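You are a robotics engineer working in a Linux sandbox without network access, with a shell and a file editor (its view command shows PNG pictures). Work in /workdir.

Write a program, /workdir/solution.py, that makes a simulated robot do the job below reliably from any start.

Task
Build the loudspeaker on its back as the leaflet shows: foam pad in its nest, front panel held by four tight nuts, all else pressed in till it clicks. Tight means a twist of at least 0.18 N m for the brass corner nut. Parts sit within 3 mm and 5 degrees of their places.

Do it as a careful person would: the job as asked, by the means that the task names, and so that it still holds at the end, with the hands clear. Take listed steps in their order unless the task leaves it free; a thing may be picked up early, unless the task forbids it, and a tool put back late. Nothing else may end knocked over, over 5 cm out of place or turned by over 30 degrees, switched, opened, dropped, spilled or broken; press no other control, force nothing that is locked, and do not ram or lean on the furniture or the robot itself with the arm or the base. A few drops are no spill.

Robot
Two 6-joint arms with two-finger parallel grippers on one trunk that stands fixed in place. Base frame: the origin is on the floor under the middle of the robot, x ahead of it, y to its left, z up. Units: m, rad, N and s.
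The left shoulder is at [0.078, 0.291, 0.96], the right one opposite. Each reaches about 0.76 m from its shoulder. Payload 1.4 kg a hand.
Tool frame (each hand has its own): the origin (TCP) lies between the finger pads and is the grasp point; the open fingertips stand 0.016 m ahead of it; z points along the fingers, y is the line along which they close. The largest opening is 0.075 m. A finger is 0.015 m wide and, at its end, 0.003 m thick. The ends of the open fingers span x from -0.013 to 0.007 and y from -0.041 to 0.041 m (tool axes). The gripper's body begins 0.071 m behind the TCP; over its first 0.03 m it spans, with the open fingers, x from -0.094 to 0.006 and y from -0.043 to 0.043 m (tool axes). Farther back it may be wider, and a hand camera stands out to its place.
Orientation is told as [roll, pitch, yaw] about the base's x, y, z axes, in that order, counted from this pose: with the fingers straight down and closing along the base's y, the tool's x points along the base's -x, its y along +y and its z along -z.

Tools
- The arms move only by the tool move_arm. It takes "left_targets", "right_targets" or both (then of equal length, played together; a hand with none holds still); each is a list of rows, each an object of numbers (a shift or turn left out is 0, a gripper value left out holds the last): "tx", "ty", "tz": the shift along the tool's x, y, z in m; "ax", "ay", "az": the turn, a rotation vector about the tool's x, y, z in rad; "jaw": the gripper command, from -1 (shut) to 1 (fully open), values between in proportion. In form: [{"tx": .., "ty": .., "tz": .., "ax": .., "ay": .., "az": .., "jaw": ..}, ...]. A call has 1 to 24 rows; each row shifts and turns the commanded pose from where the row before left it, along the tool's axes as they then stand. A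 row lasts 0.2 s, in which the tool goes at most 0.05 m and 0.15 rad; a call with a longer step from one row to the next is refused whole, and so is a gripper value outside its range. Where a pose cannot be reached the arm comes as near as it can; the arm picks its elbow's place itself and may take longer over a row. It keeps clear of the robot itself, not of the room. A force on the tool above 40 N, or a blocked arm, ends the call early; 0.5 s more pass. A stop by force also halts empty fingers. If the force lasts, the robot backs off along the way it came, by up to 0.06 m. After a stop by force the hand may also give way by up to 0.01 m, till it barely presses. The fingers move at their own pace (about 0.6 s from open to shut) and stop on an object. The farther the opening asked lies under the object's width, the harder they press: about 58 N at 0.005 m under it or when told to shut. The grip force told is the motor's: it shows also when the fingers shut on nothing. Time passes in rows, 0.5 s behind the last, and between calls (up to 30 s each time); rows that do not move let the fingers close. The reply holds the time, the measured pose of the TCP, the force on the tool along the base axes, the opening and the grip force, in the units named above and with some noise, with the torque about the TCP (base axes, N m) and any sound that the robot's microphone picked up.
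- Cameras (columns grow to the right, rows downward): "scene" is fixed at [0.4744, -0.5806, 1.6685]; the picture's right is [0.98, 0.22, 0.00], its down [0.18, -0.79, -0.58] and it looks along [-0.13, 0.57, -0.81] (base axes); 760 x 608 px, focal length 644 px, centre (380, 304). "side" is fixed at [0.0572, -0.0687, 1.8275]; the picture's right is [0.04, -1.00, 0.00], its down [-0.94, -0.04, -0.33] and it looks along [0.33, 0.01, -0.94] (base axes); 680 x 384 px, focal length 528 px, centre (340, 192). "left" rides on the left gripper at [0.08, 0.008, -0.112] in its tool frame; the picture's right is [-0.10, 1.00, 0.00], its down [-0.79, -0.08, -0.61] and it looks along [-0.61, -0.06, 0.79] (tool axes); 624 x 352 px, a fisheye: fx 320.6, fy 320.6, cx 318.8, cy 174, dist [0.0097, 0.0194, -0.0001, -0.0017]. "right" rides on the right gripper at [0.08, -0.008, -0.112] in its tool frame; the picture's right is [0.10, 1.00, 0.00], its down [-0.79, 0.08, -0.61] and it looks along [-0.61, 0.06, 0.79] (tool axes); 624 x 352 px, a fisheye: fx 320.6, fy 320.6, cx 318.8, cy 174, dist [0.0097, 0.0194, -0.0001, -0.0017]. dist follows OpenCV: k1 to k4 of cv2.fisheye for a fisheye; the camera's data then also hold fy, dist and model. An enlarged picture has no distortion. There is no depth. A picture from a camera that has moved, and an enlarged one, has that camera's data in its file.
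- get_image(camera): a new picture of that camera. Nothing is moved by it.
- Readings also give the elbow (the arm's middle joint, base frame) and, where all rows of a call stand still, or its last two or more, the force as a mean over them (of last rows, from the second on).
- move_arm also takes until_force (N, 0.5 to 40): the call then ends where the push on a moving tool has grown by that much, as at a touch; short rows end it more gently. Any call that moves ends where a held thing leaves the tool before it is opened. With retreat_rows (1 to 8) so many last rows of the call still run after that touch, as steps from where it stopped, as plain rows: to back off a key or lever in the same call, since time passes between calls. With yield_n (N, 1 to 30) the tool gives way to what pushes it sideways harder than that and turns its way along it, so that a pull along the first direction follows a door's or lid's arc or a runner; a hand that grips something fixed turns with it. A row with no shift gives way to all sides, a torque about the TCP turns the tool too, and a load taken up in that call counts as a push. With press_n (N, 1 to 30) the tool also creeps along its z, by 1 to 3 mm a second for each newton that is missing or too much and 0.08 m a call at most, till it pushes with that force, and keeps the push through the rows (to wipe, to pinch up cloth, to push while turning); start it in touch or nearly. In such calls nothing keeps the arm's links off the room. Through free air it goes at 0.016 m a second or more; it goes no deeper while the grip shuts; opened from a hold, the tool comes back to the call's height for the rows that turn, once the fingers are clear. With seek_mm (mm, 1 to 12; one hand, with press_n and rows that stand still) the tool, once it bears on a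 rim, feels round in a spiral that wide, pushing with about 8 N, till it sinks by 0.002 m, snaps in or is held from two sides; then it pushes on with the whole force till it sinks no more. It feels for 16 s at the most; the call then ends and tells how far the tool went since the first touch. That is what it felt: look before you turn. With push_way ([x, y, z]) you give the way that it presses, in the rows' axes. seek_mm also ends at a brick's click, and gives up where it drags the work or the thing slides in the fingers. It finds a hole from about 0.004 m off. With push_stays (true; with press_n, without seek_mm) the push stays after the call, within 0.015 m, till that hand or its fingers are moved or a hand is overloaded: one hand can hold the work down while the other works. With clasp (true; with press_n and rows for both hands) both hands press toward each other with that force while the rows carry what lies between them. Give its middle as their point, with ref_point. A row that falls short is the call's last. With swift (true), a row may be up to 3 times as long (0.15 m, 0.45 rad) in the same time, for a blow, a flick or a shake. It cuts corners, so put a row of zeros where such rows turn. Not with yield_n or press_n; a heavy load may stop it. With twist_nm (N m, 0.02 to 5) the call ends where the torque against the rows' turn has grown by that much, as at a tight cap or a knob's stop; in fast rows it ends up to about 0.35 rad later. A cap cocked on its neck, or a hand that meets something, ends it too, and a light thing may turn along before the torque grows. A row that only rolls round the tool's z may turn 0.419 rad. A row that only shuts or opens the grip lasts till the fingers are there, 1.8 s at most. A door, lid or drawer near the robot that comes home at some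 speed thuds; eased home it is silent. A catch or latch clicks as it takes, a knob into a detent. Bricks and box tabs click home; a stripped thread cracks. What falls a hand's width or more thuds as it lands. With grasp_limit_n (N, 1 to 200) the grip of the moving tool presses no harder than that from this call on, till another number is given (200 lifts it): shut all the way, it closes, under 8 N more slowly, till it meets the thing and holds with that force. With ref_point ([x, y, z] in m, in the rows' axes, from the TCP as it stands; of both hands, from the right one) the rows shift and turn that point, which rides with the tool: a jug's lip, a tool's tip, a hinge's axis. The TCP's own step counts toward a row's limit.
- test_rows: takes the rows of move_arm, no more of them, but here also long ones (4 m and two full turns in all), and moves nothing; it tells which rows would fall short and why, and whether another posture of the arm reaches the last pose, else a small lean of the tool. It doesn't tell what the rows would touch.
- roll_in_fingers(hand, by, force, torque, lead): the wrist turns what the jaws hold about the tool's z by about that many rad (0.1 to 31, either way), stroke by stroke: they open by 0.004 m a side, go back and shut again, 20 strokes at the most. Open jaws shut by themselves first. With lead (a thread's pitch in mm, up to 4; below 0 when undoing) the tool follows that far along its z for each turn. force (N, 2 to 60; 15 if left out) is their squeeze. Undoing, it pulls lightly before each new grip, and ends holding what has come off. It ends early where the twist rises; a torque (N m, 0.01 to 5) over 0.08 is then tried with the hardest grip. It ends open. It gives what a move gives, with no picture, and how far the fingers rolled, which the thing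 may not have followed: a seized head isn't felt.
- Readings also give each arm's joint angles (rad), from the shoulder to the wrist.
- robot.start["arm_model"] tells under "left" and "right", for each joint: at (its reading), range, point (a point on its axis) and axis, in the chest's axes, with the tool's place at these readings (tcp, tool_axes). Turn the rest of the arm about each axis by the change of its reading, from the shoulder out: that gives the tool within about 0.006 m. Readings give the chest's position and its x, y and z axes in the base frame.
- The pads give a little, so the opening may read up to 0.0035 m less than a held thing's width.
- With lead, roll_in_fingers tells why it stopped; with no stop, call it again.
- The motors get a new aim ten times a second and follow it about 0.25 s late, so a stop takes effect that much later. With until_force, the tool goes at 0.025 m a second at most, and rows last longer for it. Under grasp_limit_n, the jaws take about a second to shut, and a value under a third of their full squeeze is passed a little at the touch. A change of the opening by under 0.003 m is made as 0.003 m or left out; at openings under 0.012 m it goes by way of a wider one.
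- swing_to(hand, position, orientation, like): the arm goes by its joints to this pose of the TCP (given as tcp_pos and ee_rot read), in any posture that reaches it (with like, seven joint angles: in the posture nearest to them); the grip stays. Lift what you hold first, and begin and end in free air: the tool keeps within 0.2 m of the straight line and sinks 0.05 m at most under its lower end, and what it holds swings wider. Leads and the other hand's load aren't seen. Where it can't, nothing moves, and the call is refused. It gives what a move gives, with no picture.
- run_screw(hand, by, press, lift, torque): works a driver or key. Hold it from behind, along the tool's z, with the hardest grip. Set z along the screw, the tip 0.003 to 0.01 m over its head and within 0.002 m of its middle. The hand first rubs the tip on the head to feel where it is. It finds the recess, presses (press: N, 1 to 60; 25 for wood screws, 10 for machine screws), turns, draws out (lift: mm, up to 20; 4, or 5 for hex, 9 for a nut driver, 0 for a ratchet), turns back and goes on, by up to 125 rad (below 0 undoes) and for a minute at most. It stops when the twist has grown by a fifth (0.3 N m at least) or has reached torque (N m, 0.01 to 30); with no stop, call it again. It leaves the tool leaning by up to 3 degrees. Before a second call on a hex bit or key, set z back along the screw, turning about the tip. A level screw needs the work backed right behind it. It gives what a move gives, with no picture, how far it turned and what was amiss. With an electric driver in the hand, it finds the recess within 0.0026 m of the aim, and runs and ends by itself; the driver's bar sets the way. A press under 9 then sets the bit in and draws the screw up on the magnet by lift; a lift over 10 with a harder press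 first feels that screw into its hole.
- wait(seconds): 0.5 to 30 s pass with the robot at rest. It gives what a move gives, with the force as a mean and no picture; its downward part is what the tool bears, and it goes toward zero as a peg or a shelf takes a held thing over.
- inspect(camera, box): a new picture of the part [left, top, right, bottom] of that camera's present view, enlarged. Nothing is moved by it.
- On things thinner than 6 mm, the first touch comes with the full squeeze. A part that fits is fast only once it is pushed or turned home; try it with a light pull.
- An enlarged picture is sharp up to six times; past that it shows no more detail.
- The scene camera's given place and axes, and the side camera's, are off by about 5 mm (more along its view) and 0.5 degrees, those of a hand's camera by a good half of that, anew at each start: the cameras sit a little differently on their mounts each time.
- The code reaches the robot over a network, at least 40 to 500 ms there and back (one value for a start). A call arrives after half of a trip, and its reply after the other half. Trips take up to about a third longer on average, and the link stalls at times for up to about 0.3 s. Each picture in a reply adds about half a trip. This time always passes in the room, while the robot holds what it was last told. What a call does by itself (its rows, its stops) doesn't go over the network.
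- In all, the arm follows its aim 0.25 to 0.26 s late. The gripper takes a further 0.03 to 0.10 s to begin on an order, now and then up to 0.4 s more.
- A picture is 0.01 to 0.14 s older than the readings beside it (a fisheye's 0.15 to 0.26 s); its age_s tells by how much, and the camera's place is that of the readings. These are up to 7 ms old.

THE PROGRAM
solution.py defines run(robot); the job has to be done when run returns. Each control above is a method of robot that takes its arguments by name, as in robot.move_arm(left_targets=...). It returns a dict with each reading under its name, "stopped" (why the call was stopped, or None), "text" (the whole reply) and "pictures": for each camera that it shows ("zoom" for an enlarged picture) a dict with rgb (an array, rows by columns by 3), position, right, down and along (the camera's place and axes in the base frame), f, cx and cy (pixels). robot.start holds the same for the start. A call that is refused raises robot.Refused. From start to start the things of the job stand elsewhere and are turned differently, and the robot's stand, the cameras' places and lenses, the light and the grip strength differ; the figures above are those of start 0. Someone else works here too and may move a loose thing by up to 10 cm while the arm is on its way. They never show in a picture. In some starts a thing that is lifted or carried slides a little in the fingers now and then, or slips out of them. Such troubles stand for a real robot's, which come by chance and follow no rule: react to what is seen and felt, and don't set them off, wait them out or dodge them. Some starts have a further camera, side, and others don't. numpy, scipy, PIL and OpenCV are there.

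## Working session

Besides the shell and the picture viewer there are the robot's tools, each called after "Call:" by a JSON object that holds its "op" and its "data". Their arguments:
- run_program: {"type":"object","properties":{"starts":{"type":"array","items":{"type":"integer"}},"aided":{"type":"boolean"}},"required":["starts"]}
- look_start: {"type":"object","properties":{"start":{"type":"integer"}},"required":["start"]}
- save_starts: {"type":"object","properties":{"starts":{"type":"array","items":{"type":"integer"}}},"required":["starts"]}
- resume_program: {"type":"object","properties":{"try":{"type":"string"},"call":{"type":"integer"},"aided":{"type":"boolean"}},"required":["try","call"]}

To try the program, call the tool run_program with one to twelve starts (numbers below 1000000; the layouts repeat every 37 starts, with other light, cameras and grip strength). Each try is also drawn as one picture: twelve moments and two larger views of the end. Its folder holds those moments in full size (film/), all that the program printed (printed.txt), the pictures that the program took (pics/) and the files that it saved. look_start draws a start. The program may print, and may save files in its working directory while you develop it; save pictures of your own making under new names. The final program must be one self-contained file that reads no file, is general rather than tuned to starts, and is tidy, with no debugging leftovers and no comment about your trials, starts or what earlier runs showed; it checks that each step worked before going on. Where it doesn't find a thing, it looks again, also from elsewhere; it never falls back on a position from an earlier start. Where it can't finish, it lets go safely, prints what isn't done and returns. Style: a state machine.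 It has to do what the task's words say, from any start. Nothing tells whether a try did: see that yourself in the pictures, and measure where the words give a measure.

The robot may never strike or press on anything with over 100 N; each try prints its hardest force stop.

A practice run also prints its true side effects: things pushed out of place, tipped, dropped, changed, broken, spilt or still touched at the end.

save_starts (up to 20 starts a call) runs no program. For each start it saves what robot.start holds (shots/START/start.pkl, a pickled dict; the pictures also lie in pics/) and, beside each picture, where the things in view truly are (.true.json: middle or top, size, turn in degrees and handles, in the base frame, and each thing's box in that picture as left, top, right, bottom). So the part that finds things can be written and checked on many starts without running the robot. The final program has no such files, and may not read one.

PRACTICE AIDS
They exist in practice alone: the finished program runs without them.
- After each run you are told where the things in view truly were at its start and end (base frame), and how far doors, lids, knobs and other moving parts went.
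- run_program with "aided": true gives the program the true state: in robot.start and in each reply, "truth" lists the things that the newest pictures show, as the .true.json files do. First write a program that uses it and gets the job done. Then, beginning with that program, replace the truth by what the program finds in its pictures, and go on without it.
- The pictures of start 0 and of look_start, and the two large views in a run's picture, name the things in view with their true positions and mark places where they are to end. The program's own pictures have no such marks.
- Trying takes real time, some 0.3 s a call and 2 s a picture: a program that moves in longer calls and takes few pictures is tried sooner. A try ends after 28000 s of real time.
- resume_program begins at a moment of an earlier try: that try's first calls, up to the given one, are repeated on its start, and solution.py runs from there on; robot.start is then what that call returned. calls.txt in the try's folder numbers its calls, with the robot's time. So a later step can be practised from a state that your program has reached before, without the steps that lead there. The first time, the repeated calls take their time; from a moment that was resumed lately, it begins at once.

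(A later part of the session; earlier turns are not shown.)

```bash
cd /workdir && cat src/70_builder.py src/90_main.py
```

```text
# ---------------------------------------------------------------- the state machine

State = Enum("State", "SURVEY CHOOSE SLIDE SEARCH LOOK PLAN PICK SET_DOWN INSERT CHECK PRESS STANCE SCREW TIGHTEN "
                      "RECOVER FINISH DONE")
MAX_TROUBLES, MAX_STATES = 14, 200
PRESS_FORCES = (4, 9, 15, 21, 27, 32)
RUNNING_GRIP, SEATING_TWIST, TIGHT_TWIST = 14, 0.15, 0.42
BRINK = 0.125
FREE_THREAD, PITCH, NUT_STIFFNESS = 0.006, 0.001, 2.5


class Step:
    """A step of the leaflet, and how it has gone so far."""

    def __init__(self, name, seat):
        self.name, self.seat = name, shift(np.array(seat) * MM)
        self.troubles = self.states = self.slides = self.searches = self.presses = self.deliveries = 0
        self.strokes = self.false_stops = 0
        self.clicks, self.last_seen, self.stroke, self.unconfirmed = None, None, None, False


class Builder:
    """Each state is a method that does one thing, checks it and returns the next state."""

    def __init__(self, robot):
        self.bench, self.steps = Bench(robot), [Step(*step) for step in LEAFLET]
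        self.thing = self.move = self.trouble = None
        self.final = self.aside = self.surveyed = False
        self.state, self.rescues = None, 0

    @property
    def scene(self):
        return self.bench.scene

    @property
    def step(self):
        return self.steps[0]

    @property
    def seat(self):
        return self.scene.cabinet.T @ self.step.seat

    @property
    def height(self):
        """How far the part is above its seat."""
        return (self.thing.T - self.seat)[2, 3]

    @property
    def off_axis(self):
        return np.linalg.norm((self.thing.middle - self.seat[:3, 3])[:2])

    @property
    def clicked(self):
        return self.thing.kind.clicks and self.step.clicks is not None and self.bench.link.clicks > self.step.clicks

    def run(self, state=State.SURVEY):
        while state is not State.DONE:
            try:
                state = self.enter(state)
            except Exception as trouble:
                self.trouble, state = trouble, State.RECOVER
                self.step.troubles += 1

    def enter(self, state):
        if self.steps:
            self.step.states += 1
            if self.step.states > MAX_STATES or self.step.troubles > MAX_TROUBLES:
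                state = State.FINISH
        if state is not State.RECOVER:
            self.state = state
        return getattr(self, state.name.lower())()

    def survey(self):
        """Finds the board, learns where the hands truly are, and finds the parts."""
        self.bench.find_board()
        views = self.bench.calibrate()
        self.bench.find_trunk(views)
        self.bench.take_stock(views + self.bench.tiles(), [step.name for step in self.steps])
        self.surveyed = True
        return State.CHOOSE

    def choose(self):
        """Takes up the leaflet's next step with the handiest part for it; first stands up a tube that could roll off."""
        if not self.steps:
            return State.FINISH
        for thing in self.scene.loose("tube"):
            if self.rescues < 3 and thing.T[2, 2] < 0.9 and (thing.middle - self.scene.board[:3, 3])[0] < -BRINK:
                self.rescues += 1
                return self.put_aside(thing)
        if self.step.slides < 3 and self.slide_wanted().any():
            blockers = in_the_way(self.scene, self.slide_wanted())
            if not blockers:
                return State.SLIDE
            if self.step.name in ("nut", "woofer"):
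                self.step.slides += 1
                return self.put_aside(blockers[0])
        things = self.scene.loose(self.step.name)
        if not things:
            return State.SEARCH
        self.thing = min(things, key=lambda thing: thing.failures + np.linalg.norm(thing.middle - self.seat[:3, 3]))
        self.aside = False
        return State.LOOK

    def put_aside(self, thing):
        self.thing, self.aside = thing, True
        return State.LOOK

    def slide_wanted(self):
        """The cabinet is drawn near for the fine work, and goes back while a finger still fits into the woofer's hole.

        It gives way to a part that cannot be taken from before it.
        """
        scene, along, least = self.scene, self.scene.cabinet.T[:3, 0], 0.03
        goal = scene.board[:3, 3] if self.step.name == "woofer" else berth(scene, self.bench.arms)
        if any(thing.failures and scene.hemmed_in(thing) for thing in scene.loose(self.step.name)):
            goal, least = moved(scene.board, 0.03 * X), 0.012
        length = along @ (goal - scene.cabinet.T[:3, 3])
        return along * length * (abs(length) > least and self.step.name != "ring")

    def slide(self):
        """Sets the fingers astride the cabinet's near end and drags it along."""
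        bench, scene, move, planned = self.bench, self.scene, self.slide_wanted(), self.scene.cabinet.T
        self.step.slides += 1
        arm, stand, slack = plan_slide(scene, bench.arms, move)
        bench.travel(arm, shift(0, 0, PICK_LIFT) @ stand.T, stand.opening)
        T = bench.sight_cabinet(arm, stand.T[:3, 3]) @ inv(planned) @ stand.T
        arm.arrive(T)
        start, way, end, force = scene.cabinet.T, unit(move), slack + np.linalg.norm(move), 2.0
        for length in np.r_[np.arange(slack, end, 0.008), end, end]:
            force = arm.haul(shift(length * way) @ T, way, force)
            gone = way * max((arm.T - T)[:3, 3] @ way - slack, 0)
            scene.move_assembly(shift(gone) @ start)
        arm.relax()
        arm.glide(shift(gone) @ T, pace=0.3)
        arm.rise(PICK_LIFT)
        bench.sight_cabinet(arm, arm.T[:3, 3])
        return State.CHOOSE

    def search(self):
        """Looks what has gone where: round the place of the last trouble, and next time all over the table."""
        bench, step = self.bench, self.step
        step.searches += 1
        if step.last_seen is not None and step.searches % 3:
            views = bench.views_round(step.last_seen)
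        else:
            views = [view for arm in bench.arms for view in bench.outlooks(arm)]
            step.troubles += 2
            if step.searches > 4:
                bench.mirages.clear()
        step.last_seen = None
        bench.take_stock(views + bench.tiles(), [step.name for step in self.steps])
        return State.CHOOSE

    def look(self):
        """Finds how the part lies; of the capacitor also which end is the silver one."""
        bench, thing = self.bench, self.thing
        bench.review_cabinet()
        if thing.misses > 2 or not (bench.examine(thing) or bench.examine(thing, unit(Z + np.cross(Z, bench.arm.T[:3, 0])))):
            self.scene.things.remove(thing)
            bench.mirages.append((thing.kind, thing.middle))
            self.step.last_seen = thing.middle
            return State.SEARCH
        if thing.kind.name == "capacitor":
            near = thing.T[:3, 2] * np.sign(thing.T[:3, 2] @ (bench.arm.chain.base - thing.middle))
            for end in (near, -near):
                if abs(thing.up) < 0.7:
                    with suppress(NoWay):
                        bench.sight_resting(bench.face(thing, unit(end + 0.5 * Z)), thing)
        on_stud = thing.kind.name == self.step.name == "nut" and self.off_axis < 0.004 and self.height < FREE_THREAD + 0.003
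        return State.STANCE if on_stud and self.scene.panel.seated else State.PLAN

    def plan(self):
        """Plans the part's next move. If there is none, another part is tried, or a neighbour is put aside."""
        thing = self.thing
        self.step.deliveries, self.step.presses, self.step.clicks = 0, 0, None
        if thing.up < 0:
            thing.flip()
        try:
            self.move, self.final = plan_move(self.scene, self.bench.arms, thing, None if self.aside else self.seat)
        except NoWay as trouble:
            thing.failures += 1
            self.trouble, self.step.troubles = trouble, self.step.troubles + 1
            near = [other for other in self.scene.things if not other.seated and other.failures < thing.failures
                    and other is not self.scene.panel and np.linalg.norm(other.middle - thing.middle) < other.kind.reach + 0.07]
            if self.aside or not near or any(other.failures < thing.failures for other in self.scene.loose(self.step.name)):
                return State.CHOOSE
            return self.put_aside(min(near, key=lambda other: np.linalg.norm(other.middle - thing.middle)))
        return State.PICK

    def pick(self):
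        """Looks once more from just above the part, grips it and lifts it."""
        bench, thing, move, planned = self.bench, self.thing, self.move, self.thing.T
        arm, kind = move.arm, thing.kind
        bench.travel(arm, shift(0, 0, PICK_LIFT) @ move.pick.T, move.pick.opening)
        self.step.unconfirmed = not bench.sight_resting(arm, thing) and not self.step.unconfirmed
        T = bench.goal = thing.T @ inv(planned) @ move.pick.T
        change = gap(move.pick.T, T)
        if self.step.unconfirmed:
            thing.misses += 1
            return State.LOOK
        if np.linalg.norm(change[:3]) > 0.005 or np.linalg.norm(change[3:]) > 10 * DEG or thing.up < 0:
            return State.PLAN
        arm.glide(shift(0, 0, 0.012) @ T)
        arm.arrive(T)
        arm.trim(np.zeros(3), T[:3, 3], 0.0012, tries=3)
        arm.set_opening(0, grasp_limit_n=kind.grip)
        if not move.width - (0.022 if kind.soft else 0.005) < arm.opening < move.width + 0.007:
            thing.misses += 1
            raise Lost(f"the fingers missed the {kind.name}")
        thing.T = pinched(thing, move.G, arm.T)
        if not kind.soft:
            bench.sight_resting(arm, thing, tilt=0.02)
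        arm.held, arm.H, arm.calibration.load = thing, inv(arm.T) @ thing.T, kind.weight
        arm.rise(PICK_LIFT)
        self.check_hold()
        return State.INSERT if self.final else State.SET_DOWN

    def check_hold(self):
        if self.move.arm.opening < 0.5 * self.move.width:
            raise Trouble(f"the {self.thing.kind.name} has slipped out of the fingers")

    def hand_for(self, T):
        """The hand's pose, as near as may be to the planned one, that puts the held part at T."""
        kind, H, planned = self.thing.kind, self.move.arm.H, self.move.place.T
        if kind.turns:
            return min(T @ kind.spins() @ inv(H), key=lambda hand: np.linalg.norm(gap(hand, planned)[3:]))
        R = swing((planned @ H)[:3, 2], T[:3, 2]) @ planned[:3, :3]
        return pose(R, moved(T, kind.middle) - R @ moved(H, kind.middle))

    def let_go(self):
        arm = self.move.arm
        arm.calibration.load = 0.0
        arm.relax()
        self.thing.T, arm.held = arm.T @ arm.H, None
        arm.set_opening(self.move.place.opening, grasp_limit_n=200)
        arm.rise(0.03)

    def set_down(self):
        """Puts the part down, to take it anew or to have it out of the way."""
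        arm, kind, place = self.move.arm, self.thing.kind, self.move.place.T @ inv(self.move.G)
        self.bench.travel(arm, shift(0, 0, 0.02) @ self.hand_for(place))
        self.check_hold()
        self.bench.sight_held(arm)
        arm.glide(shift(0, 0, 0.005) @ self.hand_for(place))
        arm.glide(shift(0, 0, -0.002) @ self.hand_for(place), pace=0.15, free=False)
        for _ in range(2):
            height = (moved(arm.T @ arm.H, kind.middle) - moved(place, kind.middle))[2]
            if height > 0.0015:
                arm.lower(arm.H[:3, 3], height + 0.001)
        if height > 0.004:
            arm.barred.append(self.bench.goal)
        self.let_go()
        self.thing.T = shift(0, 0, (moved(place, kind.middle) - self.thing.middle)[2]) @ self.thing.T
        return State.CHOOSE if self.aside else State.LOOK

    def insert(self):
        """Lines the held part up with its seat by sight, works it in and presses it home."""
        bench, step, kind, arm = self.bench, self.step, self.thing.kind, self.move.arm
        step.deliveries += 1
        bench.travel(arm, self.hand_for(shift(0, 0, kind.entry + kind.hover) @ self.seat))
        self.check_hold()
        seat = self.sight_seat(arm)
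        if kind.name == "nut":
            step.seat = bench.sight_stud(arm, step.seat)
        arm.glide(self.hand_for(shift(0, 0, kind.entry + 0.004) @ seat), pace=0.3)
        seat, step.clicks = self.sight_seat(arm), bench.link.clicks
        (self.peck_in if kind.reach < 0.02 else self.rub_in)(arm, seat)
        if kind.name != "nut":
            self.send_home(arm, seat)
        self.let_go()
        return State.STANCE if kind.name == "nut" else State.CHECK

    def rub_in(self, arm, seat):
        """Sets a large part down on the rim of its seat, and rubs it in."""
        kind, tip = self.thing.kind, arm.H[:3, 3]
        arm.trim(tip, seat[:3, 3] + kind.entry * Z, 0.0005, self.hand_for(seat)[:3, :3] if kind.turns else None, (0.002, 0.006))
        arm.lower(tip, moved(arm.T, tip)[2] - seat[2, 3] - max(kind.entry - 0.0045, -0.0005))
        self.work_in(seat, max(kind.entry - 0.0035, 0.0035 if kind.short else 0.002), 24)

    def peck_in(self, arm, seat):
        """Sets a small part down on its seat, sees how far off it is, and sets it down anew till it drops in."""
        kind, tip, entry = self.thing.kind, arm.H[:3, 3], self.thing.kind.entry
        q, move, sight = arm.q, seat[:3, 3] + entry * Z - moved(arm.T, tip), unit(seat[:3, 3] - moved(arm.T, arm.eye))
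        doubts = np.array([unit(np.cross(Z, sight)), unit(sight * [1, 1, 0]) / max(-sight[2], 0.4)])
        doubts *= 0.0003 if kind.name == "nut" else 0.0006
        unseen = 0
        for count in range(14):
            q = q + arm.fine_step(tip, move, None)[0]
            arm.touch_down(q, tip)
            off, seen = self.bench.sight_landing(arm, self.step.seat[:3, 3] + entry * Z)
            if np.linalg.norm((moved(arm.T, tip) - seat[:3, 3])[:2]) > 0.008:
                break
            if off[2] < -0.0028:
                return
            unseen = 0 if seen else unseen + 1
            if unseen > 1 and kind.name == "nut":
                self.step.deliveries += 2
                raise Trouble("the nut has turned in the fingers")
            wish = np.sqrt(max(count - 2, 0) / 2) * np.array([np.cos(2.4 * count), np.sin(2.4 * count)]) @ doubts
            move = (wish - off) * [1, 1, 0]
            move = unit(move) * (min(0.7 * np.linalg.norm(move), 0.002) if count else min(np.linalg.norm(move), 0.004))
        raise Trouble(f"the {kind.name} does not go in")

    def send_home(self, arm, seat):
        kind = self.thing.kind
        arm.glide(self.hand_for(shift(0, 0, kind.short) @ seat), pace=0.15, free=False)
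        self.work_in(seat, kind.short + 0.0025, 12)
        if not kind.short:
            self.bear_on(arm, arm.H[:3, 3], PRESS_FORCES if kind.clicks else (3,))

    def sight_seat(self, arm):
        if arm.held:
            self.bench.sight_held(arm)
        return self.bench.sight_cabinet(arm, self.seat[:3, 3]) @ self.step.seat

    def work_in(self, seat, height, rubs):
        """Rubs the held part to and fro over its seat, in a widening spiral, till it has sunk to that height."""
        arm, kind, tip, drag = self.move.arm, self.thing.kind, self.move.arm.H[:3, 3], 0.2
        for count in range(rubs):
            here = moved(arm.T, tip)
            if here[2] - seat[2, 3] < height or self.clicked:
                return
            move = (seat[:3, 3] - here + turn(Z * 2.4 * count) @ X * 0.0005 * np.sqrt(count)) * [1, 1, 0]
            move += 0.001 * unit(move)
            angle = gap(arm.T, self.hand_for(seat))[5] + 0.0004 / kind.reach * (count % 3 - 1) if kind.turns else None
            force = 2 + count % 4 // 3 * 2
            arm.rub(tip, move, angle, force, drag * force)
            drag = np.clip(drag + 50 * (here + move - moved(arm.T, tip)) @ unit(move), 0, 0.8)
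        raise Trouble(f"the {kind.name} does not go in")

    def bear_on(self, arm, point, forces):
        """Pushes down harder and harder, till the part clicks or the hand slides off."""
        start = moved(arm.T, point)
        for force in forces:
            if self.clicked or np.linalg.norm(moved(arm.T, point) - start) > 0.007 + self.thing.kind.short + 0.0007 * force:
                break
            arm.push(point, force)
        arm.relax()

    def check(self):
        """A click tells that the part is home; without one, it is looked at."""
        bench, thing, kind = self.bench, self.thing, self.thing.kind
        if self.clicked:
            return self.done()
        arm, on_studs = bench.face(thing), thing is self.scene.panel
        seat = self.seat if on_studs else self.sight_seat(arm)
        if not bench.sight_resting(arm, thing, lift=0.003, tilt=0.03, perhaps=seat):
            return State.LOOK
        aside, above = np.linalg.norm((thing.middle - moved(seat, kind.middle))[:2]), thing.T[2, 3] - seat[2, 3]
        turned = min(np.linalg.norm(gap(T, thing.T)[3:]) for T in seat @ kind.spins()) if kind.turns else tilt_of(thing.T)
        aside -= 0.003 * on_studs
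        if not kind.clicks and aside < 0.0025 and above < 0.0025 and turned < 3.5 * DEG and tilt_of(thing.T) < 0.003 / kind.reach:
            return self.done()
        pressable = aside < 0.004 and above < kind.entry + 0.002 and turned < 15 * DEG and thing.up >= 0
        return State.PRESS if pressable and self.step.presses < 3 else State.PLAN

    def press(self):
        """Presses the part home with the fingertips."""
        thing, kind, before = self.thing, self.thing.kind, self.thing.T
        self.step.presses += 1
        arm, T = plan_press(self.scene, self.bench.arms, thing)
        self.bench.travel(arm, shift(0, 0, 0.015) @ T, kind.press.opening)
        if not self.bench.sight_resting(arm, thing) and self.step.presses > 2:
            return State.LOOK
        T = shift((thing.T - before)[:3, 3]) @ T
        arm.arrive(shift(0, 0, 0.004) @ T)
        arm.trim(FINGERTIP, moved(T, FINGERTIP), 0.0008, above=(0.002, 0.004), tries=3)
        arm.glide(shift(0, 0, min(self.seat[2, 3] - thing.T[2, 3], 0)) @ T, pace=0.15, free=False)
        self.bear_on(arm, FINGERTIP, PRESS_FORCES if kind.clicks else (3, 6))
        arm.rise(0.03)
        return State.CHECK

    def done(self):
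        self.thing.T, self.thing.seated = self.seat, True
        self.steps.pop(0)
        return State.CHOOSE

    def put_nut(self, height):
        self.thing.T = shift(0, 0, height) @ self.seat

    def sight_nut(self, arm):
        """Where the nut's seat is as this arm sees it, and how high the nut stands above it if it can be made out."""
        nut, height, view = self.thing, self.height, arm.look("normal", at=self.thing.middle)
        seat = self.bench.sight_cabinet(arm, self.seat[:3, 3], view) @ self.step.seat
        self.put_nut(height)
        found = refine([view], nut.kind, shift(0, 0, height) @ seat, self.scene.parts(nut), 0.0005, 0.003)
        return seat[:3, 3], (found.T - seat)[2, 3] if found.score > SEEN else None

    def stance(self):
        """Plans the strokes on a nut, and tries one over it to see how the hand's place errs with its heading."""
        nut, step, sightings = self.thing, self.step, []
        self.put_nut(max(self.height, 0))
        stroke = plan_stroke(self.scene, self.bench.arms, nut, self.seat)
        for heading in (stroke.last, stroke.middle, stroke.first):
            self.bench.travel(stroke.arm, on_nut(stroke, nut.T[:3, 3] + 0.01 * Z, heading), NUT_OPENING)
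            sightings.append(self.sight_nut(stroke.arm))
        seats, heights = np.array([seat for seat, _ in sightings]), [height for _, height in sightings if height is not None]
        if heights:
            self.put_nut(np.median(heights))
        elif not step.strokes:
            raise Lost("the nut is not on its stud")
        step.stroke = stroke._replace(seat=self.seat[:3, 3], drift=seats - seats[-1])
        return State.SCREW if self.height < FREE_THREAD + 0.003 or step.strokes > 3 else State.PLAN

    def to_nut(self, heading):
        """Has the open fingers stand round the nut at a heading."""
        stroke = self.step.stroke
        T = on_nut(stroke, self.seat[:3, 3] + max(self.height, 0) * Z, heading)
        miss = gap(stroke.arm.T, T)
        if np.linalg.norm(miss[:3]) > 0.009 or np.linalg.norm(miss[3:]) > 0.2:
            self.bench.travel(stroke.arm, shift(0, 0, 0.008) @ T, NUT_OPENING)
            stroke.arm.arrive(T)

    def grip_nut(self, base, heading, grip):
        nut, arm = self.thing, self.step.stroke.arm
        arm.trim(np.zeros(3), on_nut(self.step.stroke, base, heading)[:3, 3], 0.0012, tries=3)
        arm.set_opening(0.013, grasp_limit_n=grip)
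        nut.misses = 0 if 0.017 < arm.opening < 0.026 else nut.misses + 1
        if nut.misses:
            raise (Trouble if nut.misses == 1 else Lost)("the fingers missed the nut")

    def off_nut(self, arm):
        arm.relax()
        arm.set_opening(NUT_OPENING)
        arm.rise(0.022)

    def screw(self):
        """Runs the nut down by one stroke with a light grip, and feels whether it bears on the panel."""
        step, stroke, arm, height = self.step, self.step.stroke, self.step.stroke.arm, self.height
        self.to_nut(stroke.first)
        base = self.sight_seat(arm)[:3, 3] + max(height, 0) * Z
        self.put_nut(height)
        if np.linalg.norm(self.seat[:3, 3] - stroke.seat) > 0.005:
            return State.STANCE
        self.grip_nut(base, stroke.first, RUNNING_GRIP)
        twist = SEATING_TWIST + 0.04 * step.false_stops
        try:
            arm.play(arm.sweep(nut_arc(stroke, base, stroke.first, stroke.last), push=2 if height > 0.004 else 0.5),
                     pace=2.5, swift=True, twist_nm=twist)
            bears = arm.torque[2] > twist or height < -0.0007
        except OutOfReach:
            raise
        except Stopped:
            bears = True
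        heading = heading_of(arm.T, stroke.middle)
        self.put_nut(height - (stroke.first - heading) / (2 * np.pi) * PITCH)
        step.strokes += 1
        if bears:
            self.off_nut(arm)
            return State.TIGHTEN
        back = arm.sweep(nut_arc(stroke, base, heading, stroke.first, hop=0.004))
        arm.play([arm.q + arm.lead(STILL)] + back, rest=2, pace=2.5, opening=NUT_OPENING, swift=True)
        return State.SCREW

    def tighten(self):
        """Turns the nut on in small steps with the full grip, till it stands the twist."""
        stroke, arm = self.step.stroke, self.step.stroke.arm
        heading, twist = min(stroke.first, stroke.middle + 50 * DEG), 0.0
        self.step.false_stops += 1
        self.to_nut(heading)
        seat, height = self.sight_nut(arm)
        self.put_nut(max(self.height if height is None else height, 0))
        if height is not None and height > 0.0035:
            return State.SCREW
        base = seat - drift_at(stroke, heading)
        self.grip_nut(base, heading, 200)
        grip = inv(on_nut(stroke, base, heading)) @ arm.T
        while twist < TIGHT_TWIST and heading > stroke.last:
            step = np.clip((TIGHT_TWIST + 0.05 - twist) / NUT_STIFFNESS, 2 * DEG, 10 * DEG)
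            arm.play(arm.sweep(on_nut(stroke, base, heading - step * np.array([0, 1])) @ grip)[1:], rest=2, pace=0.6)
            heading, twist = heading - step, arm.torque[2]
        holds = twist >= TIGHT_TWIST and arm.opening > 0.017
        self.off_nut(arm)
        return self.done() if holds else State.TIGHTEN if twist > SEATING_TWIST else State.SCREW

    def recover(self):
        """Backs the hand off after a trouble, and finds the state to go on from."""
        bench, arm, trouble, step = self.bench, self.bench.arm, self.trouble, self.step
        print(f"{step.name}: {trouble}")
        arm.read(bench.link("wait", seconds=1))
        if isinstance(trouble, OutOfReach):
            arm.barred.append(bench.goal)
        if arm.held and (self.clicked or arm.opening < 0.5 * self.move.width):
            arm.held.T = self.scene.dropped(arm.held.kind, arm.T @ arm.H)
            arm.held, arm.calibration.load = None, 0.0
        arm.relax()
        if not arm.held:
            arm.set_opening(arm.opening + 0.012, grasp_limit_n=200)
        arm.rise(0.03)
        if not self.surveyed:
            step.troubles += 3
            return State.SURVEY
        if arm.held:
            if not self.final or step.deliveries > 2 or isinstance(trouble, OutOfReach):
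                self.move, self.final = self.move._replace(place=self.move.pick), False
            return State.INSERT if self.final else State.SET_DOWN
        if self.thing not in self.scene.things or self.thing.seated:
            return State.CHOOSE
        if step.clicks is not None and self.off_axis < 0.005 and not isinstance(trouble, Lost):
            return State.STANCE if step.name == "nut" else State.CHECK
        if self.state in (State.LOOK, State.PICK, State.SET_DOWN) and isinstance(trouble, (Stopped, Lost)):
            step.last_seen = self.thing.middle
            return State.SEARCH
        return State.LOOK

    def finish(self):
        """Lets go of what is still held, takes the hands clear and tells what is not done."""
        for arm in self.bench.arms:
            with suppress(Exception):
                if arm.held:
                    self.move = self.move._replace(place=self.move.pick)
                    self.set_down()
            with suppress(Exception):
                self.bench.park(arm)
        if self.steps:
            print(f"Not done: {', '.join(step.name for step in self.steps)} ({self.trouble})")
        else:
            print("The loudspeaker is built.")
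        return State.DONE


def run(robot):
    Builder(robot).run()
```

```bash
cd /workdir && cat src/40_arm.py
```

```text
# ---------------------------------------------------------------- one arm

JOINTS = [0, 1, 3, 4, 5, 6]
SQUARE = np.array([0, 0, np.pi / 2, 0, np.pi / 2, 0])
STIFFNESS = np.array([80.0, 80, 80, 10, 10, 10])
LINK_MASS = np.array([1.3, 0.9, 0.45, 0.4, 0.7])
MAX_OPENING = 0.075
# Calibration: joint zeros, sag, backlash, shift and tilt of the base, shift and tilt of the hand.
CAL_SPREAD = np.r_[[.02, .02, .02, .04, .05, .06], [1e-6, 1e-3, 3e-3, 6e-3, 8e-3, 1e-6], [1e-6] * 3, .012, 1e-6, 1e-6,
                   [7e-4] * 6, [.012] * 3, [.015] * 2, [.004] * 3, [.004] * 2]
CAL_USUAL = np.r_[[0] * 6, [0, 1e-3, 2e-3, 5e-3, 5e-3, 0], [0] * 3, .008, 0, 0,
                  [-2.2e-3, -1.3e-3, -2e-4, -4e-4, -1.5e-3, -1.2e-3], [0] * 10]


class Chain:
    """The kinematics of an arm as its readings tell them."""

    def __init__(self, start, side):
        model = start["arm_model"][side]
        chest = np.array(start["chest position"])
        self.range = np.array(model["range"])[JOINTS]
        self.zero = np.array(model["at"])[JOINTS]
        self.points = np.array(model["point"])[JOINTS] + chest
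        self.axes = unit(np.array(model["axis"])[JOINTS])
        u, _, vt = np.linalg.svd(np.array(model["tool_axes"]).T)
        self.tool = pose(u @ vt, np.array(model["tcp"]) + chest)
        self.tool, self.points, self.axes = self.links(SQUARE)
        self.zero = SQUARE
        self.sense = np.sign((self.axes * [Z, Y, Y, Y, Z, X]).sum(1))
        self.base, self.shoulder, elbow, pitch = self.points[:4]
        wrist = np.r_[self.points[4, :2], self.points[5, 2]]
        self.wrist_in_tool = moved(inv(self.tool), wrist)
        self.lengths = [np.linalg.norm(d) for d in (elbow - self.shoulder, pitch - elbow, wrist - pitch)]
        self.crook = np.arctan2(*(pitch - elbow)[[0, 2]])

    def links(self, q):
        """The tool's pose, and a point on each joint's axis with that axis."""
        R, p, points, axes = np.eye(3), np.zeros(3), np.empty((6, 3)), np.empty((6, 3))
        for i in range(6):
            points[i], axes[i] = R @ self.points[i] + p, R @ self.axes[i]
            R = R @ turn(self.axes[i] * (q[i] - self.zero[i]))
            p = points[i] - R @ self.points[i]
        return pose(R, p) @ self.tool, points, axes

    def jacobian(self, q):
        T, points, axes = self.links(q)
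        return T, np.vstack([np.cross(axes, T[:3, 3] - points).T, axes.T])

    def solve(self, T):
        """Joint angles for many poses at once, and how far they stay inside the arm's limits (rad)."""
        upper, fore, neck = self.lengths
        w = T[..., :3, :3] @ self.wrist_in_tool + T[..., :3, 3] - self.base
        a1 = np.arctan2(w[..., 1], w[..., 0])
        M = turn(np.multiply.outer(-a1, Z)) @ T[..., :3, :3] @ self.tool[:3, :3].T
        pitch = np.arctan2(-M[..., 2, 0], M[..., 0, 0])
        r = np.hypot(w[..., 0], w[..., 1]) - (self.shoulder - self.base)[0] - neck * np.cos(pitch)
        h = w[..., 2] - (self.shoulder - self.base)[2] + neck * np.sin(pitch)
        c = (r * r + h * h - upper ** 2 - fore ** 2) / (2 * upper * fore)
        bend = np.arccos(np.clip(c, -1, 1))
        a2 = np.arctan2(r, h) - np.arctan2(fore * np.sin(bend), upper + fore * np.cos(bend))
        a3 = bend - self.crook
        q = SQUARE + self.sense * np.stack([a1, a2, a3, wrap(pitch - a2 - a3), np.arcsin(np.clip(M[..., 1, 0], -1, 1)),
                                            np.arctan2(-M[..., 1, 2], M[..., 1, 1])], -1)
        room = np.minimum(q - self.range[:, 0], self.range[:, 1] - q)
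        room[..., 2] = np.minimum(room[..., 2], (bend - 0.3) / 4 - np.maximum(c - 1, 0))
        room[..., 4] -= 0.25
        return q, room.min(-1)

    def exact(self, T):
        q = self.solve(T)[0]
        C, J = self.jacobian(q)
        return q + np.linalg.solve(J.T @ J + 1e-6 * np.eye(6), J.T @ gap(C, T))

    def weight(self, q, load):
        """The torque that the arm's own weight and a load (N) put on each joint."""
        T, p, axes = self.links(q)
        middles = np.array([(p[1] + p[2]) / 2, (p[2] + p[3]) / 2, p[4], p[5], moved(T, [-0.044, 0, -0.09]), T[:3, 3]])
        weights = np.r_[9.81 * LINK_MASS, load]
        levers = np.array([weights[max(i - 1, 0):] @ (middles[max(i - 1, 0):] - p[i]) for i in range(6)])
        return levers[:, 0] * axes[:, 1] - levers[:, 1] * axes[:, 0]


class Calibration:
    """Where the hand truly is at given joint readings, learnt from what its camera sees."""

    def __init__(self, chain):
        self.chain, self.values, self.seen = chain, CAL_USUAL.copy(), []
        self.cov, self.load = np.diag(CAL_SPREAD ** 2), 0.0

    def terms(self, q, slack):
        torque = self.chain.weight(q, self.load)
        return np.hstack([np.eye(6), np.diag(torque), np.diag(np.tanh(torque / 0.03)), np.diag(slack)])

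    @property
    def base_shift(self):
        return self.values[24:27]

    def ends(self):
        v = self.values
        R = turn(np.r_[v[27:29], 0])
        base = pose(R, self.base_shift + self.chain.shoulder - R @ self.chain.shoulder)
        return base, pose(turn(np.r_[v[32:34], 0]), v[29:32])

    def true(self, q, slack):
        base, hand = self.ends()
        return base @ self.chain.links(q + self.terms(q, slack) @ self.values[:24])[0] @ hand

    def rough_joints(self, T):
        """Joint readings for many true poses, sag and backlash left out, with the room to the limits."""
        base, hand = self.ends()
        q, room = self.chain.solve(inv(base) @ T @ inv(hand))
        q = q - self.values[:6]
        return q, np.minimum(room, np.minimum(q - self.chain.range[:, 0], self.chain.range[:, 1] - q).min(-1))

    def joints(self, T, slack):
        base, hand = self.ends()
        true = q = self.chain.exact(inv(base) @ T @ inv(hand))
        for _ in range(2):
            q = true - self.terms(q, slack) @ self.values[:24]
        return q

    def slopes(self, q, slack):
        T, J = self.chain.jacobian(q + self.values[:6])
        lever = T[:3, 3] - self.chain.shoulder
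        return np.c_[J @ self.terms(q, slack), np.eye(6)[:, :3], np.r_[np.cross(X, lever), X], np.r_[np.cross(Y, lever), Y],
                     np.r_[T[:3, :3], np.zeros((3, 3))], np.r_[np.zeros((3, 2)), T[:3, :2]]]

    def doubt(self, q, slack):
        """Covariance of the hand's true pose."""
        A = self.slopes(q, slack)
        return A @ self.cov @ A.T + np.diag([5e-4] * 3 + [2e-3] * 3) ** 2

    def learn(self, q, slack, T, cov):
        self.seen.append((q, slack, T, np.linalg.inv(cov + np.diag([3e-4] * 3 + [1.2e-3] * 3) ** 2)))
        for rounds in range(4):
            H = np.diag(CAL_SPREAD ** -2.0)
            g = H @ (CAL_USUAL - self.values)
            for q, slack, T, W in self.seen:
                A, e = self.slopes(q, slack), gap(self.true(q, slack), T)
                W = W / (1 + (e @ W @ e / 25 if rounds else 0))
                H, g = H + A.T @ W @ A, g + A.T @ W @ e
            self.cov = np.linalg.inv(H)
            self.values = self.values + self.cov @ g


class Link:
    """Calls the robot's controls and counts the clicks that its microphone picks up."""

    def __init__(self, robot):
        self.robot, self.start, self.clicks, self.arms = robot, robot.start, 0, []

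    def __call__(self, control, **arguments):
        try:
            reply = getattr(self.robot, control)(**arguments)
        except self.robot.Refused as refusal:
            raise Stopped(str(refusal)) from None
        self.clicks += any(line.startswith("heard") and ("snap" in line or "click" in line)
                           for line in reply["text"].splitlines())
        return reply


# A moving joint trails its command by its sag plus or minus its play (rad); both are learnt on the way.
USUAL_SAG = np.array([0, -3.5, -3, 0, 0, 0]) * 1e-3
USUAL_PLAY = np.array([7.5, 25, 14, 16, 12.5, 13]) * 1e-3
WRIST_LAG, BREAKAWAY = np.array([0, 0, 0, 0.45, 0.45, 0.45]), 0.04
LIFT, FINE_JOINTS = 1, [1, 3, 4, 5]
STILL = np.zeros(6)
ZOOMS = {"wide": 210, "normal": 160, "close": 100}


def jaw(opening):
    return float(np.clip(2 * opening / MAX_OPENING - 1, -1, 1))


class Arm:
    """Moves one arm by its joints, allowing for their friction, and takes pictures with its camera."""

    def __init__(self, link, side):
        self.link, self.side, self.sign = link, side, 1 if side == "left" else -1
        link.arms.append(self)
        self.chain = Chain(link.start, side)
        self.calibration = Calibration(self.chain)
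        self.q = None
        self.read(link.start)
        self.aim, self.way, self.adrift = self.q.copy(), STILL, True
        self.sag, self.play_width = USUAL_SAG.copy(), USUAL_PLAY.copy()
        picture = link.start["pictures"][side]
        self.camera = inv(self.reading) @ View(picture).T
        self.lens = picture["f"], picture["cx"], picture["cy"], np.array(picture["rgb"].shape[1::-1])
        self.grip_frame, self.finger_doubt, self.barred = np.eye(4), 6.0, []
        self.held, self.H = None, None

    def read(self, reply):
        side = self.side
        self.reading = pose(Rotation.from_euler("xyz", reply[f"{side}_ee_rot"]).as_matrix() @ FINGERS_DOWN,
                            reply[f"{side}_tcp_pos"])
        before, self.q = self.q, self.chain.exact(self.reading)
        if before is not None:
            pulled = self.aim - self.q - self.lead(STILL)
            self.way = np.where((np.abs(self.q - before) > 0.002) | (np.abs(pulled) > 0.7 * self.play_width),
                                np.sign(pulled), self.way)
        self.force, self.torque = np.array(reply[f"{side}_force"]), np.array(reply[f"{side}_ft_torque"])
        self.opening = reply[f"{side}_gripper_width"]

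    @property
    def T(self):
        """Where the hand truly is."""
        return self.calibration.true(self.q, self.way) @ self.grip_frame

    @property
    def eye(self):
        """The camera's place in the hand's axes."""
        return (inv(self.grip_frame) @ self.camera)[:3, 3]

    def hulls(self):
        """Boxes round the arm's links."""
        joints = np.vstack([self.chain.links(self.q)[1][1:], moved(self.T, [self.eye, -0.04 * (X + Z)])])
        cube = 0.05 * grid((-1, 1), (-1, 1), (-1, 1))
        return [np.vstack([a + cube, b + cube]) for a, b in zip(joints, joints[1:])]

    def joints(self, T, way=STILL):
        return self.calibration.joints(T @ inv(self.grip_frame), way)

    def rates(self, point):
        """How a point of the hand (tool axes) shifts and turns with each joint."""
        T, J = self.chain.jacobian(self.q)
        return np.vstack([J[:3] + np.cross(J[3:].T, T[:3, :3] @ point).T, J[3:]])

    def bearing(self, force, point=np.zeros(3)):
        """How far the commands must lead the joints for the hand to push with this force at this point."""
        return self.rates(point)[:3].T @ force / STIFFNESS

    def lead(self, way):
        return self.sag + way * self.play_width + self.bearing(self.calibration.load * Z)

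    def rows(self, aims, pace):
        """Rows for move_arm along straight lines in joint space, each with the aim that it ends at."""
        rows = []
        for last, aim in zip([self.aim] + aims, aims):
            count, size = 1, np.inf
            while size > pace:
                path = np.linspace(last, aim, count + 1)
                poses = np.array([self.chain.links(q)[0] for q in path])
                steps = inv(poses[:-1]) @ poses[1:]
                shifts, turns = steps[:, :3, 3], rotvec(steps[:, :3, :3])
                size = max(np.linalg.norm(shifts, axis=1).max() / 0.048, np.linalg.norm(turns, axis=1).max() / 0.145,
                           np.abs(aim - last).max() / count / 0.17)
                count = max(count + 1, int(count * size / pace))
            rows += [(q, dict(zip(("tx", "ty", "tz", "ax", "ay", "az"), values)))
                     for q, values in zip(path[1:], np.c_[shifts, turns].tolist())]
        return rows

    def send(self, rows, **options):
        """Plays the rows. A stop sets the commands of both arms back to where they are; a pose out of reach does not."""
        for first in range(0, len(rows), 24):
            batch = rows[first:first + 24]
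            reply = self.link("move_arm", **{f"{self.side}_targets": [row for _, row in batch]}, **options)
            self.aim = batch[-1][0]
            self.read(reply)
            if reply["stopped"]:
                for arm in self.link.arms:
                    arm.read(reply)
                    arm.aim, arm.adrift = arm.q + arm.lead(STILL), True
                raise Stopped(reply["stopped"])
            if "out of reach" in reply["text"]:
                self.aim, self.adrift = self.q + self.lead(STILL), True
                self.anchor()
                raise OutOfReach("a pose is out of the arm's reach")

    def play(self, aims, rest=0, pace=1.0, opening=None, **options):
        """Commands the joints through the aims, then rests; the fingers set out for the opening at once."""
        rows = self.rows(list(aims) + [aims[-1]] * rest, pace)
        if opening is not None:
            rows[0][1]["jaw"] = jaw(opening)
        self.send(rows, **options)

    def anchor(self):
        """Sets the command anew after a stop, in free air."""
        self.aim = np.clip(self.aim, *(self.chain.range + (0.02, -0.02)).T)
        T = self.chain.links(self.aim)[0]
        angles = Rotation.from_matrix(T[:3, :3] @ FINGERS_DOWN).as_euler("xyz")
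        self.read(self.link("swing_to", hand=self.side, position=T[:3, 3].tolist(), orientation=angles.tolist(),
                            like=np.insert(self.aim, 2, 0).tolist()))
        self.adrift = False

    def follow(self, path, rest=2, pace=1.0, free=True, **options):
        """Takes the joints along a path, each command leading its joint by what friction holds back."""
        aims, way, run = [], STILL, STILL
        for last, q in zip([self.q] + list(path), path):
            step = q - last
            now = np.where(np.abs(step) > 0.0008, np.sign(step), way)
            run, way = np.abs(step) + run * (now == way), now
            if not aims:
                aims.append(last + self.lead(0.8 * way))
            aims.append(q + self.lead(way))
        self.play(aims, rest, pace, **options)
        if free and rest >= 2 and not self.adrift:
            miss = np.where(run > 0.012, np.clip(path[-1] - self.q, -0.015, 0.015), 0)
            self.sag = self.sag + 0.25 * miss + 0.05 * (USUAL_SAG - self.sag)
            self.play_width = np.clip(self.play_width + 0.12 * way * miss, 0.5 * USUAL_PLAY, 2 * USUAL_PLAY)
            if np.abs(self.sag - USUAL_SAG).max() > 0.015:
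                self.sag, self.adrift = USUAL_SAG.copy(), True

    def arrive(self, T):
        """Takes the hand slowly down to T, and makes sure that nothing has held it up."""
        self.glide(T, pace=0.3)
        miss = gap(self.T, T)
        if np.linalg.norm(miss[:3]) > 0.009 or np.linalg.norm(miss[3:]) > 0.07:
            raise OutOfReach("something is in the hand's way")

    def glide(self, T, **options):
        """Takes the hand to T on a straight line."""
        far = gap(self.T, T)
        count = int(max(np.linalg.norm(far[:3]) / 0.016, np.linalg.norm(far[3:]) / 0.08)) + 1
        way = np.sign(self.joints(T) - self.q)
        self.follow([self.joints(P, way) for P in blend(self.T, T, np.arange(1, count + 1) / count)], **options)

    def sweep(self, poses, push=0.0):
        """Aims that take the hand briskly through the poses, pushing down with so many newtons."""
        path = np.array([self.joints(T) for T in poses])
        speeds = np.gradient(path, axis=0)
        ways = np.tanh(speeds / np.abs(speeds).max() / 0.015)
        speeds[[0, -1]] *= [[0.5], [0]]
        return [q + self.lead(way) + WRIST_LAG * speed + self.bearing(-Z * push) for q, way, speed in zip(path, ways, speeds)]

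    def lifted(self, q, height):
        """The joints with the hand higher: straight up as far as the arm reaches, then by the shoulder alone."""
        T, heights = self.chain.links(q)[0], np.linspace(height, 0, 9)
        straight = heights[np.argmax(np.r_[self.chain.solve(shift(np.outer(heights[:-1], Z)) @ T)[1] > 0.02, True])]
        q = self.chain.exact(shift(0, 0, straight) @ T) if straight else q.copy()
        q[LIFT] += (height - straight) / self.chain.jacobian(q)[1][2, LIFT]
        return q

    def rise(self, height):
        self.follow([self.lifted(self.q, height * part) for part in (0.25, 0.5, 0.75, 1)], pace=0.5)
        if self.adrift:
            self.anchor()

    def fine_step(self, point, move, angle):
        """The turns of the shoulder's lift and the wrist that shift a point of the hand and turn it about the upright."""
        rates, step = self.rates(point), np.zeros(6)
        if angle is None:
            step[FINE_JOINTS[:3]] = np.linalg.solve(rates[:3, FINE_JOINTS[:3]], move)
        else:
            step[FINE_JOINTS] = np.linalg.solve(rates[[0, 1, 2, 5]][:, FINE_JOINTS], np.r_[move, angle])
        return step, np.abs(step) * (np.linalg.norm(rates[:3], axis=0) + 0.1 * np.abs(rates[5]))

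    def trim(self, point, goal, within, R=None, above=(0, 0), tries=6):
        """Brings a point of the hand (tool axes) to the goal and, if R is given, the hand to that heading.

        The point may stay within the heights `above` the goal, on the arc along which the shoulder will lower it.
        """
        extra, last = STILL, STILL
        for _ in range(tries):
            angle = None if R is None else rotvec(R @ self.T[:3, :3].T)[2]
            step, effect = self.fine_step(point, goal - moved(self.T, point), angle)
            rate = self.rates(point)[2, LIFT]
            height = -step[LIFT] * rate
            level = above[0] - 2 * within < height < above[1] + 2 * within
            step[LIFT], effect[LIFT] = 0 if level else (np.mean(above) - height) / rate, 0 if level else np.inf
            if np.linalg.norm(effect) < within:
                return
            step *= effect > 0.5 * within
            extra = np.where(step * last > 0, extra + 0.7 * step, 0)
            aim = self.q + step + extra + self.lead(np.sign(step))
            self.play([(aim + self.q + self.lead(np.sign(step) * 0.5)) / 2, aim], rest=2)
            last = step

    def touch_down(self, q, point):
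        """Lifts the hand, and lowers it till it bears lightly on what a point of it meets at about the joint angles q.

        The wrist takes a run-up, always from the same side, so that it stops at the same distance from its command.
        """
        lift, wrist = np.eye(6)[LIFT], np.eye(6)[3] + np.eye(6)[4]
        down = lift / abs(self.rates(point)[2, LIFT])
        high, ready = q - 0.011 * down + self.lead(-lift), q + self.lead(lift + wrist)
        firm = ready + lift * (q + BREAKAWAY - ready)
        self.play([high] * 2 + [high - wrist * (0.025 + self.play_width)] * 2 + [high] + [high + wrist * self.play_width] * 3
                  + [ready - 0.008 * down, ready, firm], rest=2)

    def lower(self, point, depth):
        """Lowers the hand by the shoulder alone, which leaves the wrist at rest."""
        step = np.zeros(6)
        step[LIFT] = -depth / self.rates(point)[2, LIFT]
        self.follow([self.q + step], pace=0.1, free=False)

    def rub(self, point, move, angle, force, drag):
        """Slides a point of the hand sideways against a drag (N), while it bears down with a light force."""
        step = self.fine_step(point, move, angle)[0]
        step[LIFT] = 0
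        way = np.sign(step)
        way[LIFT] = -np.sign(self.rates(point)[2, LIFT])
        base, pull = self.q + self.lead(way) + self.bearing(-Z * force, point), self.bearing(drag * unit(move), point)
        self.play([base + pull / 2 - 0.3 * np.sign(step) * self.play_width, base + pull + step / 2, base + pull + step], rest=1)

    def haul(self, T, way, force):
        """Moves toward T against a friction of about this force along `way`; returns a better guess of that friction."""
        aim = self.joints(T) + self.bearing(force * way)
        self.play([aim + self.lead(np.sign(aim - self.q))], rest=1, pace=0.2)
        give = way @ self.rates(np.zeros(3))[:3] @ self.bearing(way)
        return np.clip(force + 0.7 * (T - self.T)[:3, 3] @ way / give, 0, 18)

    def push(self, point, force):
        """Pushes straight down at a point of the hand."""
        ahead = self.bearing(-Z * force, point)
        aim = self.q + ahead + self.lead(np.sign(ahead) * (np.abs(ahead) > 0.004))
        self.play([(self.aim + aim) / 2, aim], rest=1)

    def relax(self):
        self.play([self.q + self.lead(STILL)], rest=1, pace=0.3)

    def set_opening(self, opening, **options):
        self.play([self.aim], opening=opening, **options)

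    def look(self, zoom="normal", at=None):
        """A picture from the hand's camera, centred on a point if one is given."""
        f, cx, cy, size = self.lens
        hand, middle = self.calibration.true(self.q, self.way), np.array([cx, cy])
        if at is not None:
            c = moved(inv(hand @ self.camera), at)
            middle = middle + f * unit(c[:2]) * np.arctan2(np.linalg.norm(c[:2]), c[2])
        half = np.array([ZOOMS[zoom], 60])
        middle = np.clip(middle, half, size - half)
        box = np.r_[middle - half, middle + half].round().astype(int).tolist()
        view = View(self.link("inspect", camera=self.side, box=box)["pictures"]["zoom"])
        view.in_hand = inv(self.reading) @ view.T
        view.T = hand @ view.in_hand
        view.cover([moved(self.T, hull) for hull in hand_hulls(self.opening, self.finger_doubt)])
        return view

    def learn_from(self, view, landmarks):
        """Corrects the calibration, and the view's pose, by things whose places are known."""
        hand = self.calibration.true(self.q, self.way)
        twists = np.linalg.cholesky(self.calibration.doubt(self.q, self.way))
        found = fit_hard([view], landmarks, hand[:3, 3], twists)
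        view.blurred.clear()
        if found.score < 0.6 or found.count < 50:
            return False
        self.calibration.learn(self.q, self.way, inv(found.move) @ hand, np.linalg.inv(found.information + np.eye(6)))
        view.T = inv(found.move) @ view.T
        return True

    def find_fingers(self, views):
        """Learns where the fingers are from views that show them open."""
        views = [copy(view) for view in views]
        for view in views:
            view.T, view.free, view.blurred = view.in_hand, np.ones_like(view.free), {}
        found = fit_hard(views, [(finger_shape(), np.eye(4))], np.zeros(3), spreads(np.eye(3) * 0.004, np.eye(3) * 0.003))
        if found.score > 0.5:
            self.grip_frame, self.finger_doubt = found.move, 1.5
        return found.score > 0.5
```

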